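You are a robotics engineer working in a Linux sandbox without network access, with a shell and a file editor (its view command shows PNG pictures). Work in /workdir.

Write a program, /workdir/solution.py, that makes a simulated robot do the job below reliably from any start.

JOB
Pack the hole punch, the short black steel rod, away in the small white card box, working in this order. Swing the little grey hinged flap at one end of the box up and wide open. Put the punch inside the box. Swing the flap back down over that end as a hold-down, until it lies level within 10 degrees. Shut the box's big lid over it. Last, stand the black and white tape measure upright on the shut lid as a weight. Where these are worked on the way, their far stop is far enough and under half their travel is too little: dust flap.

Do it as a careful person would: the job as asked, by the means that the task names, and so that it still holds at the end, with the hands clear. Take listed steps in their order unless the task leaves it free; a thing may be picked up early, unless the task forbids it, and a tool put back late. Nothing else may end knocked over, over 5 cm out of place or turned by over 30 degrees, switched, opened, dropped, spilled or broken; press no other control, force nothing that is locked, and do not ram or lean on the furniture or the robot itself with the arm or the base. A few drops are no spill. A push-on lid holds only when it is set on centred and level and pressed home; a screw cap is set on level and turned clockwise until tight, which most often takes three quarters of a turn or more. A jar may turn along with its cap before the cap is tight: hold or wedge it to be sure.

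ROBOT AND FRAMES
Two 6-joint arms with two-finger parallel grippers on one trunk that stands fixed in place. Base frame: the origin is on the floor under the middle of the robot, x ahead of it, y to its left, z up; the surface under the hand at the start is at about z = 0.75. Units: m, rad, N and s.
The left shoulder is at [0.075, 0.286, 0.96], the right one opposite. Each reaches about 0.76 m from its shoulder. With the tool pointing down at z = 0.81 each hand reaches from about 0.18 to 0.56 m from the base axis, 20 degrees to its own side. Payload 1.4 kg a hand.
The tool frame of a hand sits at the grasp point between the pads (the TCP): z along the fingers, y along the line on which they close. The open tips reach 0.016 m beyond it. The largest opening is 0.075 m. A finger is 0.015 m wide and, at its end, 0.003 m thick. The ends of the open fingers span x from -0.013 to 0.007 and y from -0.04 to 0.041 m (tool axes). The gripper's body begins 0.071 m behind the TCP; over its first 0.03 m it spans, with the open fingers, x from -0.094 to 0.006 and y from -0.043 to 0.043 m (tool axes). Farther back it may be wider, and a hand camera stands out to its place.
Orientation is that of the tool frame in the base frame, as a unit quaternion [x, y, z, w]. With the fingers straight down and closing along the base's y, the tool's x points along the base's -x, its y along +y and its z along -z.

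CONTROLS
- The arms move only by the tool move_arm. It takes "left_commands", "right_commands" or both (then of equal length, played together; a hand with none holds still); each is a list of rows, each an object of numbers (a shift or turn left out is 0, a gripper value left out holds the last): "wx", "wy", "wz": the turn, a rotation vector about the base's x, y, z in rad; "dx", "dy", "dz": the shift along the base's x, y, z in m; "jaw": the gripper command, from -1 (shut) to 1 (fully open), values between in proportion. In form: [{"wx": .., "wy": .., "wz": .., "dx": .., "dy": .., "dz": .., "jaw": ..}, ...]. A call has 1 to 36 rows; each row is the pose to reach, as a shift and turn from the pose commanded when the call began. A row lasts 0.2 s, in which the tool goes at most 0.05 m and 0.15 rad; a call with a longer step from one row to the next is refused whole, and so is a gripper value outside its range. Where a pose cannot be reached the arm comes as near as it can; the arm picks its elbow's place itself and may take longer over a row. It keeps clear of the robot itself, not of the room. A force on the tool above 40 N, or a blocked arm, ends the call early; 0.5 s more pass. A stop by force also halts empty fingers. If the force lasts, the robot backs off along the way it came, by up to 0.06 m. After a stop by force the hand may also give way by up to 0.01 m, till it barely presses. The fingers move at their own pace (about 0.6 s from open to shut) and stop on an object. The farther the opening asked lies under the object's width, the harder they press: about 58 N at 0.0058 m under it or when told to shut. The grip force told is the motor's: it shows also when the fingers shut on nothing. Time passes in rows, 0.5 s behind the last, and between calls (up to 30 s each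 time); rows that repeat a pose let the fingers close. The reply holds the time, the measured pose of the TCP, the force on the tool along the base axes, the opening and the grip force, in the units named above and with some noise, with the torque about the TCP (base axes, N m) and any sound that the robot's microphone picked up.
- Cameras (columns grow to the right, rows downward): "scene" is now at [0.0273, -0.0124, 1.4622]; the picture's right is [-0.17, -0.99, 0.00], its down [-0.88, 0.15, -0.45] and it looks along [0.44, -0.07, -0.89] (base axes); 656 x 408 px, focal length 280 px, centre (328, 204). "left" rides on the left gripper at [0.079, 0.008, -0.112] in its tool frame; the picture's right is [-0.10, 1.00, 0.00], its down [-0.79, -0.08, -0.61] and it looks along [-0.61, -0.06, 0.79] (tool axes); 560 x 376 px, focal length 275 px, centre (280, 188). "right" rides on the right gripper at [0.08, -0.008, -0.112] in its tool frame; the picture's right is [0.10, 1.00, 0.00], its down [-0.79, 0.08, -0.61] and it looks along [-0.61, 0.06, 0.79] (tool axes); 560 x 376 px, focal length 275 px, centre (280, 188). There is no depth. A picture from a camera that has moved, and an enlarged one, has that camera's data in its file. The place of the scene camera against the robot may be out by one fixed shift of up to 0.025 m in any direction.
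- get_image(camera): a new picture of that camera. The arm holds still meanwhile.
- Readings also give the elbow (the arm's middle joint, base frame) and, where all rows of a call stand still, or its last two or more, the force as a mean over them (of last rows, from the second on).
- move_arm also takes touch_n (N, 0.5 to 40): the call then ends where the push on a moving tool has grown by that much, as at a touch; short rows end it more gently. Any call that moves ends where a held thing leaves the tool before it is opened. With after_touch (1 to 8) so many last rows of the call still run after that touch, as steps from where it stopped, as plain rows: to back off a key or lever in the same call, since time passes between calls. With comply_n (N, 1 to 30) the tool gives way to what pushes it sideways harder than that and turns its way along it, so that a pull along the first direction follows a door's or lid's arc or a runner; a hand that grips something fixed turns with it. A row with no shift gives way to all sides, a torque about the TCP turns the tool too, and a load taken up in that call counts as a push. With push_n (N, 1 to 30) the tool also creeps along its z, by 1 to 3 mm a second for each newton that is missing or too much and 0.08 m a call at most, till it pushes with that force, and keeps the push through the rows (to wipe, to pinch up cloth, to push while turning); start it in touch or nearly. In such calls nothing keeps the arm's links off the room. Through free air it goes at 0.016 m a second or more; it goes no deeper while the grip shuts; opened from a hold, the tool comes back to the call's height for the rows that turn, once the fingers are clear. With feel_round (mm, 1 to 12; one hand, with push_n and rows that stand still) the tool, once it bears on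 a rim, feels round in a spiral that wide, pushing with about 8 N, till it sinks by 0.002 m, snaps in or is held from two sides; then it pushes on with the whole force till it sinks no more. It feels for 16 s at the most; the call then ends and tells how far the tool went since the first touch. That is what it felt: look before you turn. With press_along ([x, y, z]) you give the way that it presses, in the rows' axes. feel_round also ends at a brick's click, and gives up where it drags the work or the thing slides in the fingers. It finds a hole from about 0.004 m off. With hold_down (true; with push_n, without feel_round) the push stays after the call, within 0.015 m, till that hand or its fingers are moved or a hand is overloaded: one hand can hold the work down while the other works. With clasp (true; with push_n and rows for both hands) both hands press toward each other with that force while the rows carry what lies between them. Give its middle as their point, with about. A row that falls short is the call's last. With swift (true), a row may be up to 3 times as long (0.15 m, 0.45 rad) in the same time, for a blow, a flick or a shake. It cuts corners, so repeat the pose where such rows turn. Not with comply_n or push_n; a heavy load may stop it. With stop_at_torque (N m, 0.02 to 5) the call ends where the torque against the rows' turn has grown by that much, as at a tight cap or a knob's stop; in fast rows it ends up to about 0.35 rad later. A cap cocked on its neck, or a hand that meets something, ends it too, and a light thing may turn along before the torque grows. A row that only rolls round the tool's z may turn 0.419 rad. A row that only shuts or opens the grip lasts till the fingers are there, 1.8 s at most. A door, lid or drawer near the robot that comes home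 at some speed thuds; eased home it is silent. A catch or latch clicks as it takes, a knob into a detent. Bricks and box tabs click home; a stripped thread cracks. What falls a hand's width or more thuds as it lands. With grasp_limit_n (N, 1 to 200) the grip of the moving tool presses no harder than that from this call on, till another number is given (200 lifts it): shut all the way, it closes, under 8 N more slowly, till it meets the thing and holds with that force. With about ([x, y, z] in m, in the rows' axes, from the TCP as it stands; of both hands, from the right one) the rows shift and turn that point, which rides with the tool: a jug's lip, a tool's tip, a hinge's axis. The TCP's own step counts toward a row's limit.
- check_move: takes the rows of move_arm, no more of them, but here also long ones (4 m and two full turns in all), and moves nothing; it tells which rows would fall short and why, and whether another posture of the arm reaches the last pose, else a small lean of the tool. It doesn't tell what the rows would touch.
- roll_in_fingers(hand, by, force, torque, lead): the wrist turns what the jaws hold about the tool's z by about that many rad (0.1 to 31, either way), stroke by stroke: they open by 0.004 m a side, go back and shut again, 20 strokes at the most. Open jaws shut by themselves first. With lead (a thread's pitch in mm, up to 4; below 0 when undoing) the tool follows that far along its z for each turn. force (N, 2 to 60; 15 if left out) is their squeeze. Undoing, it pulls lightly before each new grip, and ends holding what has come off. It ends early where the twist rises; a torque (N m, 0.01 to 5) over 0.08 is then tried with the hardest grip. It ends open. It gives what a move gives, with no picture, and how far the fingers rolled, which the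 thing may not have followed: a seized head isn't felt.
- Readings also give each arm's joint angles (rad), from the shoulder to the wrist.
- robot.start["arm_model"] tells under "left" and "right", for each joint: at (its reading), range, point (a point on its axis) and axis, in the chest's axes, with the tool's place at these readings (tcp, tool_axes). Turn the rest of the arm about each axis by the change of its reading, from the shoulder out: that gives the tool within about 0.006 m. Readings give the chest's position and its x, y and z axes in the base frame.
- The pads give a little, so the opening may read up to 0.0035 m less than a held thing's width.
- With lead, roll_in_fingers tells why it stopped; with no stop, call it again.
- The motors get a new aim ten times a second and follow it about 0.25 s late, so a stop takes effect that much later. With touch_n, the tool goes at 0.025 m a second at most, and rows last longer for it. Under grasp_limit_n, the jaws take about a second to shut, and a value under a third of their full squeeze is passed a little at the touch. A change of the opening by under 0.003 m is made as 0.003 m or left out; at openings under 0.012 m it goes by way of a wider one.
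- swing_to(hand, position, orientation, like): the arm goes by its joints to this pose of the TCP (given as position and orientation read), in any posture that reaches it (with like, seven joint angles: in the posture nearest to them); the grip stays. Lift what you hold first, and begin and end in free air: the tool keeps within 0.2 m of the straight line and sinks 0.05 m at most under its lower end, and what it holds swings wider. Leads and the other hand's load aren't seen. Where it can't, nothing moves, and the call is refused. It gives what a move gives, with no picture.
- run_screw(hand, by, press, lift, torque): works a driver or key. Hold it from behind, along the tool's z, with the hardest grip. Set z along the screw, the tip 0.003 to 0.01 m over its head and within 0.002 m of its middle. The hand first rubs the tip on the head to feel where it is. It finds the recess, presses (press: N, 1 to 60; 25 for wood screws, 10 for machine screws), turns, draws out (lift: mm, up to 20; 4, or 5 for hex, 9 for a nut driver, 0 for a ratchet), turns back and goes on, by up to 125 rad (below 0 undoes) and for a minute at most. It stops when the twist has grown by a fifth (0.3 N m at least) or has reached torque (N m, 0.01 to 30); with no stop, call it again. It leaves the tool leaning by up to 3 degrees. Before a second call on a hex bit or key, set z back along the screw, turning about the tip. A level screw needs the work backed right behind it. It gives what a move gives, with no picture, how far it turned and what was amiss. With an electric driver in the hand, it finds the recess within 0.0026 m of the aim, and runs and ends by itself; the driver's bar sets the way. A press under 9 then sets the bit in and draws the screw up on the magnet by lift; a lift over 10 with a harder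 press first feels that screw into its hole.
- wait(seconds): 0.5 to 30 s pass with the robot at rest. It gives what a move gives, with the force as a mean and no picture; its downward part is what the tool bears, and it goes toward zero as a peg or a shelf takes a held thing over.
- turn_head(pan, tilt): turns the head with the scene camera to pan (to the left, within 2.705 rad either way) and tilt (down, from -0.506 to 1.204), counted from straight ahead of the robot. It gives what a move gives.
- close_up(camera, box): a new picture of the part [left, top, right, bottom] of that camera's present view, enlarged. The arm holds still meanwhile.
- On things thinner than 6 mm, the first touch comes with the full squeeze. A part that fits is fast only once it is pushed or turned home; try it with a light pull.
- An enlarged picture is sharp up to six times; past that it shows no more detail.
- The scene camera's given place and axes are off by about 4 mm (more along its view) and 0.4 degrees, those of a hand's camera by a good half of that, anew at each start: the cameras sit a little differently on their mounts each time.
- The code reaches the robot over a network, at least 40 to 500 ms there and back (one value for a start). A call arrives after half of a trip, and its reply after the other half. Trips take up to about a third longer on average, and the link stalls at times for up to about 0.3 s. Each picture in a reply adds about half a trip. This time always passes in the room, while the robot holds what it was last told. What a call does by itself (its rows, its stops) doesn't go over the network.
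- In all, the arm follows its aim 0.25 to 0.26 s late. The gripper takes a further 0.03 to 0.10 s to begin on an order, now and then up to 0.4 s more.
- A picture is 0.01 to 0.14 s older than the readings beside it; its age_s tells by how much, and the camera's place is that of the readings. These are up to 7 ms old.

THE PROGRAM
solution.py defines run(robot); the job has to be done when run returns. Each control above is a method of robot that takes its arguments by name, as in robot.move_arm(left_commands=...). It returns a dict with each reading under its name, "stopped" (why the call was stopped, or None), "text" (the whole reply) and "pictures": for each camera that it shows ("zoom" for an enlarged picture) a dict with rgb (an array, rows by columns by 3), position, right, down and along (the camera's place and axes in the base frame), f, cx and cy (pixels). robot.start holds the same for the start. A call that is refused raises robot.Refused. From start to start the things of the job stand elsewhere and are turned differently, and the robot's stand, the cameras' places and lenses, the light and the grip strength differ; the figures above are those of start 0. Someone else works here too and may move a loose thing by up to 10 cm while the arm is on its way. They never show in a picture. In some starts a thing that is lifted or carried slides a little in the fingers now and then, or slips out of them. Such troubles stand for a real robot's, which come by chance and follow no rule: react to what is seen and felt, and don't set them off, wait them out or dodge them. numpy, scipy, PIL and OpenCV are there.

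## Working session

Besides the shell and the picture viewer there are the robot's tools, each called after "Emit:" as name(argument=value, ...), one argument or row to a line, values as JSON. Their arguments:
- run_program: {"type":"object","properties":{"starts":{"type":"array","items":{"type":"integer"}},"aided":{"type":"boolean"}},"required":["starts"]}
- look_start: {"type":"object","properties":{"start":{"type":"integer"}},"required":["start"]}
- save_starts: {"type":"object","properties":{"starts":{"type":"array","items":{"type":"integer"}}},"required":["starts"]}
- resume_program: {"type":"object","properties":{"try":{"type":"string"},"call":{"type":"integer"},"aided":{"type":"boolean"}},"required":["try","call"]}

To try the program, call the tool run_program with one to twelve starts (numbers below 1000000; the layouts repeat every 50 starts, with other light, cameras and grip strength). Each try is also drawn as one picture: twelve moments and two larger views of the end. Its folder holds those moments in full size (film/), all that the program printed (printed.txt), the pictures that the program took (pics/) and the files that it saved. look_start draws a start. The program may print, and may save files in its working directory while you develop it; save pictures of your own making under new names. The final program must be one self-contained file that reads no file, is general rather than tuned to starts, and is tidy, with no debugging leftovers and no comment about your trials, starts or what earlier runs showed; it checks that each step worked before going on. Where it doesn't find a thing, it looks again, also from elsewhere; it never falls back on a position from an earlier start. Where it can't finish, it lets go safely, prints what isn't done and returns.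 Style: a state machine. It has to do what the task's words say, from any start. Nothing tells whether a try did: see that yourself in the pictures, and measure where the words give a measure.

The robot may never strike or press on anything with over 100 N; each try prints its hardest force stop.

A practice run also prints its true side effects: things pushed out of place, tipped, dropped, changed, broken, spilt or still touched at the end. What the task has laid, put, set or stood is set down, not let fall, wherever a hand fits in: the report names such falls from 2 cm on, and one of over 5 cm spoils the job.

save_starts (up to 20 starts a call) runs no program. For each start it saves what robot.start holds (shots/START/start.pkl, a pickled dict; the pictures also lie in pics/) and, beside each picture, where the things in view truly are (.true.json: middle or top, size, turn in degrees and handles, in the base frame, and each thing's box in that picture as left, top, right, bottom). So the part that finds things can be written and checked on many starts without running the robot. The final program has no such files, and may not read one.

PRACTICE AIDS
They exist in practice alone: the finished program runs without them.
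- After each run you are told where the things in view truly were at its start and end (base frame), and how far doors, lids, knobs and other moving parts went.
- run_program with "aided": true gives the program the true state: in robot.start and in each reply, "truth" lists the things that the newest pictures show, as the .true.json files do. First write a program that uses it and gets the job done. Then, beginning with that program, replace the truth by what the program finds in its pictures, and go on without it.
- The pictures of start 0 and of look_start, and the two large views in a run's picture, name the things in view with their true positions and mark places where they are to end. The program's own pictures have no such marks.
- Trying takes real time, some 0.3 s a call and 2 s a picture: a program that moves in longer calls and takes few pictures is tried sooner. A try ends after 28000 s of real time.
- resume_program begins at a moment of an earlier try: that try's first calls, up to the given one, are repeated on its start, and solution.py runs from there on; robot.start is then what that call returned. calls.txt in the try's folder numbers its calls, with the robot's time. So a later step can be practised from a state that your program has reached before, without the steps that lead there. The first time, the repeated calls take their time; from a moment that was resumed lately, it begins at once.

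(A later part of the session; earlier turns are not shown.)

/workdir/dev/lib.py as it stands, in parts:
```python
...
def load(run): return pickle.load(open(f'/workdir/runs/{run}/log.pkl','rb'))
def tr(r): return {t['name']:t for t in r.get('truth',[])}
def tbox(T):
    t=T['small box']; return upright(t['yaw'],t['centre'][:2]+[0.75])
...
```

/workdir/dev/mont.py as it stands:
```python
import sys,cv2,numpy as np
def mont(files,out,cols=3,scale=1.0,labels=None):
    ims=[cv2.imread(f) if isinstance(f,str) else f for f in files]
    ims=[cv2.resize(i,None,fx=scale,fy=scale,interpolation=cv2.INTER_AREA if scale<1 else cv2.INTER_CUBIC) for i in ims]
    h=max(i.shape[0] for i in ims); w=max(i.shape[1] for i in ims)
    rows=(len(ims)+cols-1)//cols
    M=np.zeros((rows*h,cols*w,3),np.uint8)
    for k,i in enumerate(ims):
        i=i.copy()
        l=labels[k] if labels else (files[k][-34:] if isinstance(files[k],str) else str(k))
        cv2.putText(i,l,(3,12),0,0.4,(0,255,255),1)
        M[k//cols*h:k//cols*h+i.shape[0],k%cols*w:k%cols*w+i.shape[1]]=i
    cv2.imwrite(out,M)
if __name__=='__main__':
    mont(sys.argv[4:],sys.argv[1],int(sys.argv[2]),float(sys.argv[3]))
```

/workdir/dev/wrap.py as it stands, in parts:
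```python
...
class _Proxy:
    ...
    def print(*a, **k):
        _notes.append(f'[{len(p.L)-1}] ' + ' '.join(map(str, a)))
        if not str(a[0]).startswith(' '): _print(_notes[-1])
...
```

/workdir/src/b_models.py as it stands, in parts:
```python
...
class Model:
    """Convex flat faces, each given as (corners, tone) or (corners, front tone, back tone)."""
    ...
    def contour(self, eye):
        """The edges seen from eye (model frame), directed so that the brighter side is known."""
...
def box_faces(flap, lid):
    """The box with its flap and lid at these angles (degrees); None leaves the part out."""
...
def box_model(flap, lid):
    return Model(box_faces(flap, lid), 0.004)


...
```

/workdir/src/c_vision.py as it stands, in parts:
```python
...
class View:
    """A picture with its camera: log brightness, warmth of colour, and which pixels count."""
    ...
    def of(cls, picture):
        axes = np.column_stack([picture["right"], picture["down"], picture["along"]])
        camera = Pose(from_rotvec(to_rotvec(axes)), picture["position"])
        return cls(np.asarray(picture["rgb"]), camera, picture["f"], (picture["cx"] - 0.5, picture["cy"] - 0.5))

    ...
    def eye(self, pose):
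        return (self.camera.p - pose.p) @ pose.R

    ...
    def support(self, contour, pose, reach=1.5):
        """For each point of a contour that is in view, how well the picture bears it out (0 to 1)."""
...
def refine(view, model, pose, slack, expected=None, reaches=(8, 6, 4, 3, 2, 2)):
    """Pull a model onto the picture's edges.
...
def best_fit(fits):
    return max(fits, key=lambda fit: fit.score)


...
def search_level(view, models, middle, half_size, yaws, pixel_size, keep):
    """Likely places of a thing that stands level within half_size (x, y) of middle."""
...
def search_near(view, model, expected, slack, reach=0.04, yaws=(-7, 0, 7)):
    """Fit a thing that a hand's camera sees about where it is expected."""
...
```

View /workdir/dev/m1.png

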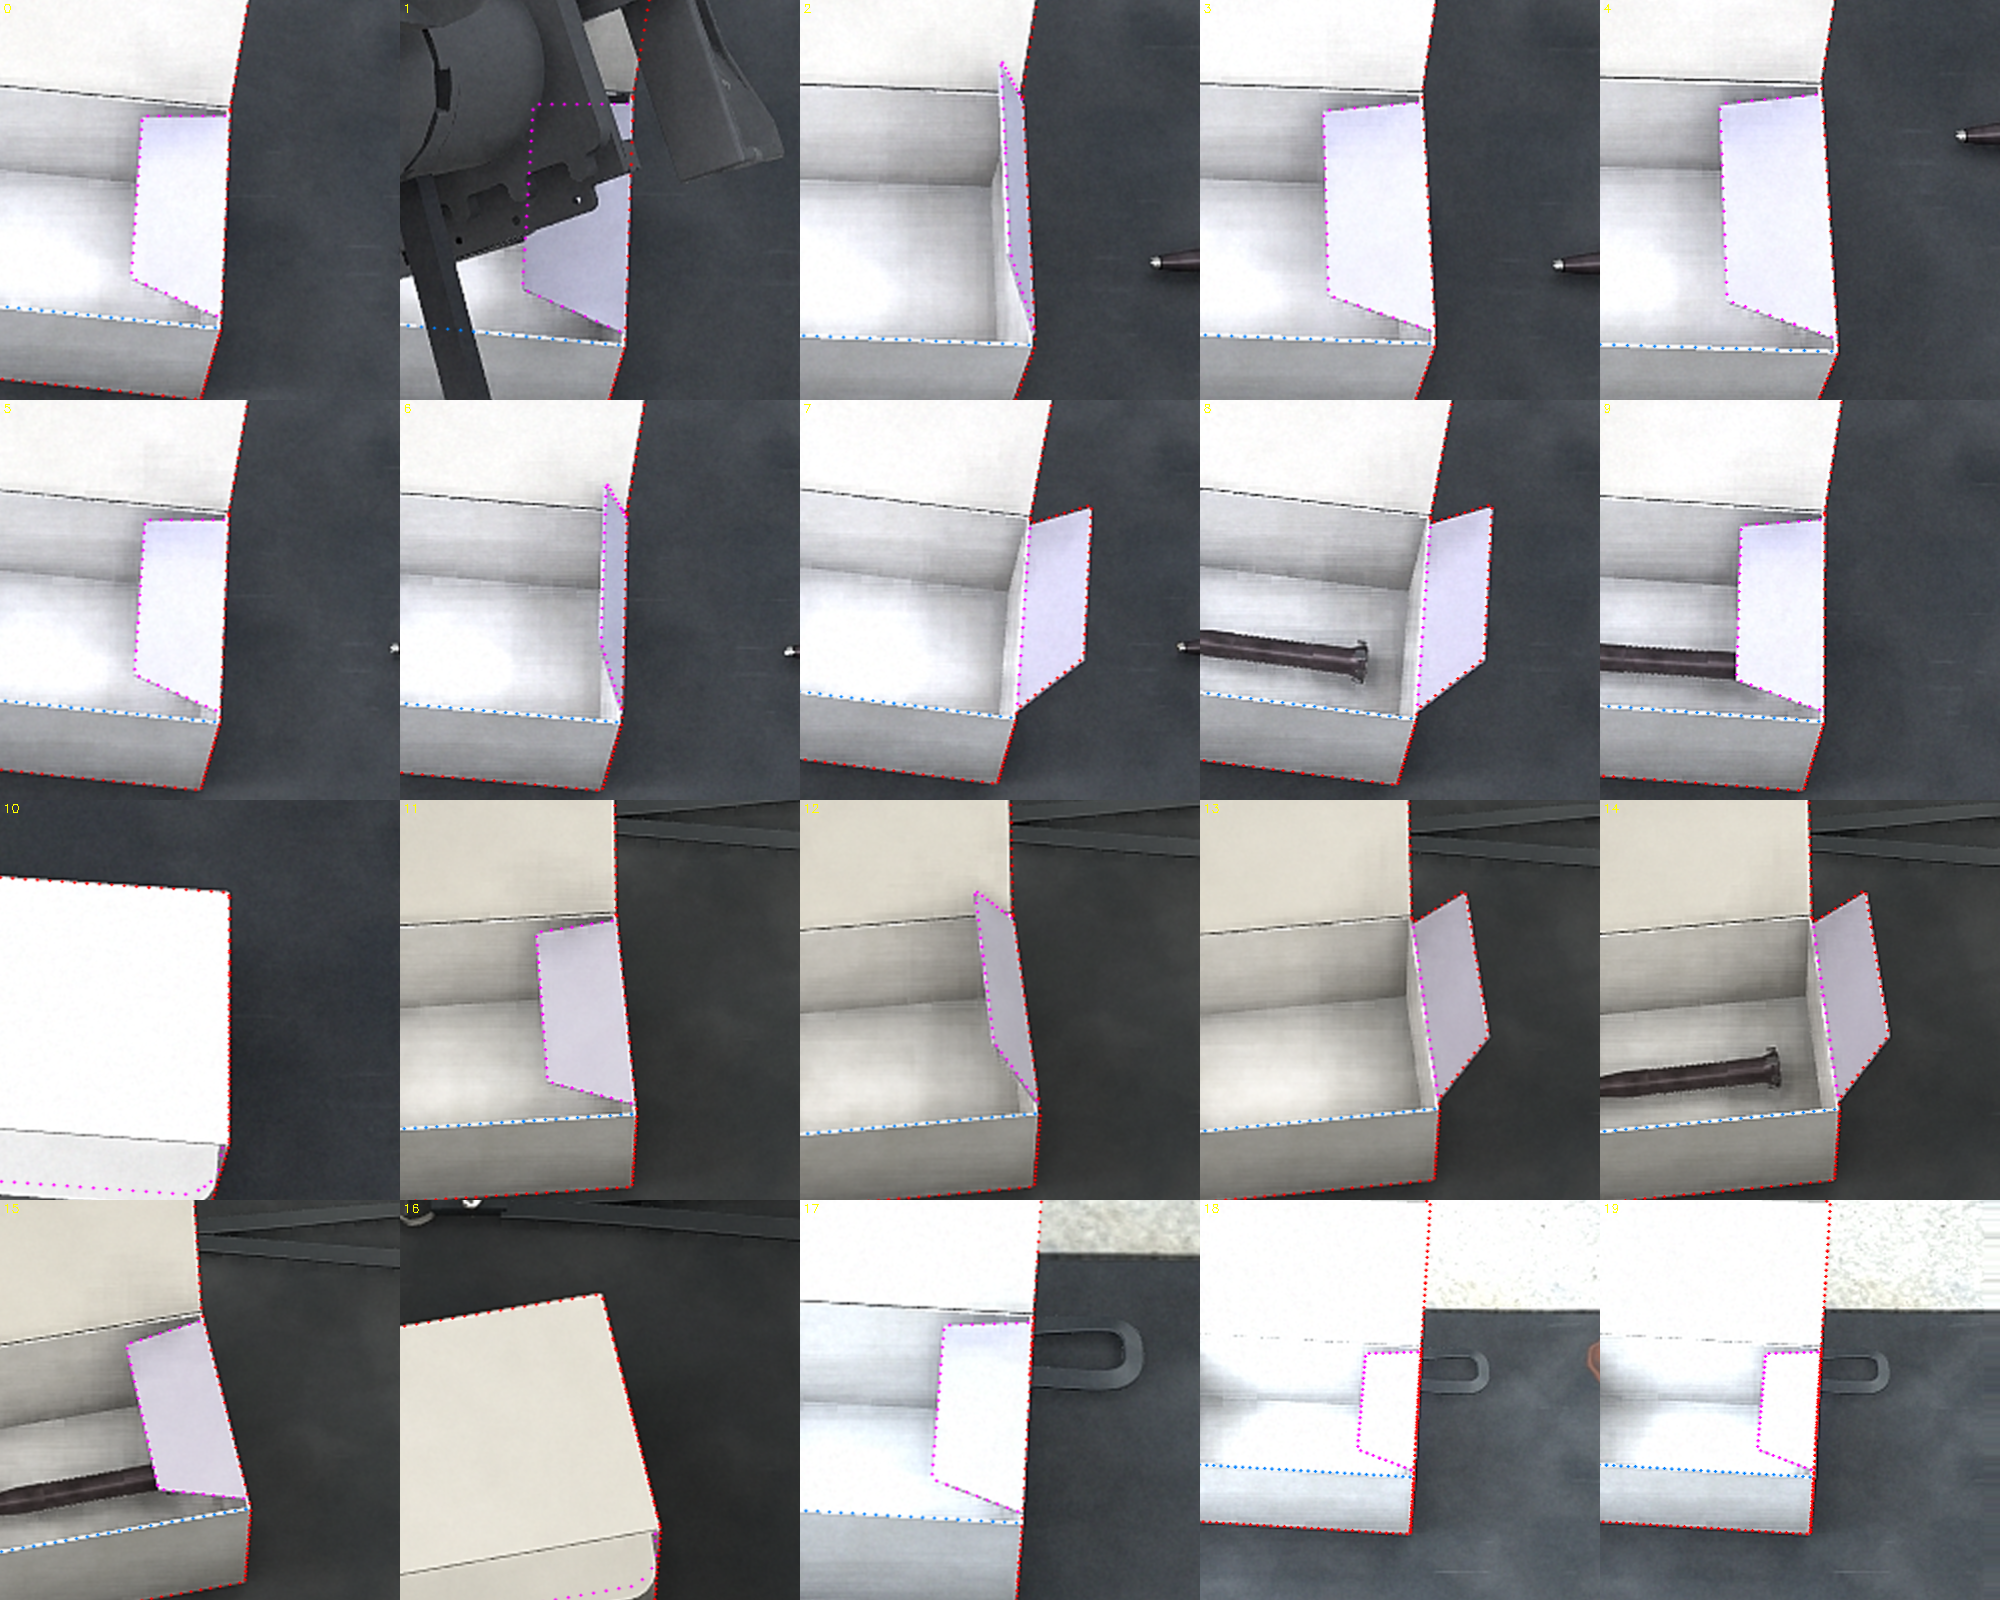

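```bash
cd /workdir && cat > dev/t6.py <<'E'
import lib
from lib import *
V=[]
for run in ['008_start14','008_start34','006_start9','006_start26']:
    L=load(run)
    for i,(n,kw,r) in enumerate(L):
        if n not in('close_up','get_image') or (n=='get_image' and kw['camera']=='scene'): continue
        T=tr(r)
        if 'small box' not in T or 'box lid' not in T: continue
        v=View.of(list(r['pictures'].values())[0]); box=tbox(T); lid=T['box lid']['now']
        m=box_model(None,lid)
        if n=='close_up':
            c=search_level(v,[m],box.p,(0.03,0.03),[box.yaw],m.radius/45,2)
            f=best_fit(refine(v,m,p,(0.04,0.04,0.02,0.3,0.3,20),None,(12,8,6,4,3,2,2)) for m,p in c)
        elif lid<60: f=search_near(v,m,box,(0.03,0.03,0.02,4,4,8))
        else: continue
        if f.seen>0.8 and f.score>0.6: V.append((run,i,v,f.pose,lid))
print([(r,i,l) for r,i,_,_,l in V])
for ll in (0.090,0.091,0.092):
  for lb in (30,35,40,45):
    o=[]
    for lp in (0.015,0.016,0.017,0.018,0.019,0.020):
        lib.LID_LENGTH,lib.LIP_BEND,lib.LIP_LENGTH=ll,lb,lp
        s=0
        for _,_,v,p,lid in V:
            m=Model(box_faces(None,lid),0.004); f=refine(v,m,p,(0.01,0.01,0.01,0.5,0.5,3),None,(3,2)); s+=v.support(m.contour(v.eye(f.pose)),f.pose,0.5).mean()
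        o.append(s/len(V))
    print(ll,lb,np.round(o,3))
E
python3 dev/t6.py; python3 dev/tl.py 008_start14 38 64 | cut -c1-260
```

```text
[('008_start14', 5, 110.0), ('008_start14', 18, 110.0), ('008_start14', 36, 110.4), ('008_start14', 65, 110.4), ('008_start14', 93, 111.6), ('008_start14', 104, 14.6), ('008_start14', 111, -0.0), ('008_start34', 5, 110.0), ('008_start34', 16, 110.0), ('008_start34', 36, 110.1), ('008_start34', 64, 110.1), ('008_start34', 91, 110.5), ('008_start34', 102, 7.6), ('008_start34', 109, -0.0), ('006_start9', 5, 110.0), ('006_start9', 8, 110.0), ('006_start9', 9, 110.0), ('006_start26', 5, 110.0), ('006_start26', 8, 110.0), ('006_start26', 9, 110.0)]
0.09 30 [0.911 0.914 0.911 0.926 0.904 0.868]
0.09 35 [0.876 0.898 0.915 0.933 0.913 0.912]
0.09 40 [0.843 0.847 0.857 0.88  0.886 0.908]
0.09 45 [0.829 0.831 0.831 0.83  0.833 0.84 ]
0.091 30 [0.913 0.915 0.925 0.89  0.838 0.822]
0.091 35 [0.915 0.921 0.934 0.914 0.913 0.912]
0.091 40 [0.864 0.883 0.903 0.913 0.912 0.913]
0.091 45 [0.832 0.842 0.85  0.847 0.842 0.846]
0.092 30 [0.912 0.914 0.862 0.821 0.814 0.814]
0.092 35 [0.916 0.933 0.917 0.909 0.905 0.875]
0.092 40 [0.907 0.926 0.915 0.91  0.912 0.912]
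0.092 45 [0.848 0.86  0.861 0.869 0.888 0.907]
38 r t59.1 n20 [0.385,-0.24,0.833] e[3,-1,5] F[0,-1,1] g40.3/0  
   [39]   align right [10.6 10.6 -7.5] [-0.3  0.   1. ] 0.94 1.0
40 r t60.7 n4 [0.393,-0.231,0.786] e[0,-3,1] F[-3,-1,1] g40.3/0  
   [41]   align right [-3.2 -0.  -0.8] [-0.  -0.2 -0. ] 0.92 1.0
42 r t61.7 n1 [0.394,-0.23,0.783] e[4,-2,3] F[2,0,2] g40.3/0  
43 r t62.5 n1 [0.386,-0.228,0.778] e[1,-2,-1] F[2,-1,-1] g40.3/0  
44 r t63.2 n1 [0.384,-0.228,0.778] e[-2,-2,-4] F[0,0,-1] g40.3/0  
45 r t64.0 n1 [0.387,-0.228,0.782] e[-2,-2,-4] F[0,-1,-1] g40.3/0  
46 r t66.6 n10 [0.393,-0.227,0.768] e[3,-1,10] F[0,-1,1] g40.3/0 stopped in row 10 (right hand): the force on the tool changed by as much as was asked; the commanded pose now lies on the row's line,as far along as the tool got {'stopped in row 10 (right hand)'
   [46]  touch stopped in row 10 (right hand): the force on the tool changed by as much as was asked; the commanded pose now lies on the row's line, as far along as the tool got [-0.0024941  -0.00534262  0.00562141]
48 r t67.5 n1 [0.392,-0.227,0.768] e[0,0,-2] F[1,0,-1] g40.3/0  
49 r t69.1 n4 [0.391,-0.227,0.768] e[-2,0,-2] F[0,0,-1] g9.5/54   punch=([0.388,-0.227,0.756],-5.0,88)
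51 r t70.4 n3 [0.382,-0.228,0.796] e[-5,-1,-6] F[2,0,-4] g9.5/54   punch=([0.379,-0.229,0.784],-6.0,87)
53 r t73.4 n11 [0.39,-0.012,0.966] e[0,-2,-1] F[-5,-5,-3] g9.5/54   punch=([0.389,-0.013,0.953],-38.0,76)
   [54]   align right [3.7 1.7 5.8] [ 2.8 -1.2  1.1] 0.95 0.46
55 r t76.1 n10 [0.375,-0.045,0.862] e[1,0,3] F[-3,-1,2] g9.5/54   punch=([0.373,-0.044,0.849],-9.0,89)
   [56]   align right [ 3.5  0.5 -0.3] [-0.6 -0.3 -0. ] 0.9 0.48
57 r t77.3 n2 [0.378,-0.043,0.847] e[0,0,3] F[-1,0,0] g9.5/54   punch=([0.376,-0.043,0.834],-10.0,89)
58 r t78.1 n1 [0.377,-0.043,0.843] e[0,1,2] F[-1,0,1] g9.5/54   punch=([0.376,-0.043,0.831],-10.0,89)
59 r t81.1 n12 [0.377,-0.042,0.778] e[0,1,4] F[-2,-2,3] g9.5/54   punch=([0.376,-0.043,0.765],-9.0,89)
61 r t82.8 n4 [0.378,-0.042,0.778] e[1,2,4] F[0,0,1] g21.5/0   punch=([0.376,-0.043,0.76],-12.0,88)
62 r t84.8 n7 [0.374,-0.045,0.859] e[-3,-2,-7] F[1,0,-4] g21.5/0  
64 r t89.1 n18 [0.215,-0.35,1.029] e[0,1,-2] F[-2,2,-4] g21.5/0  
```

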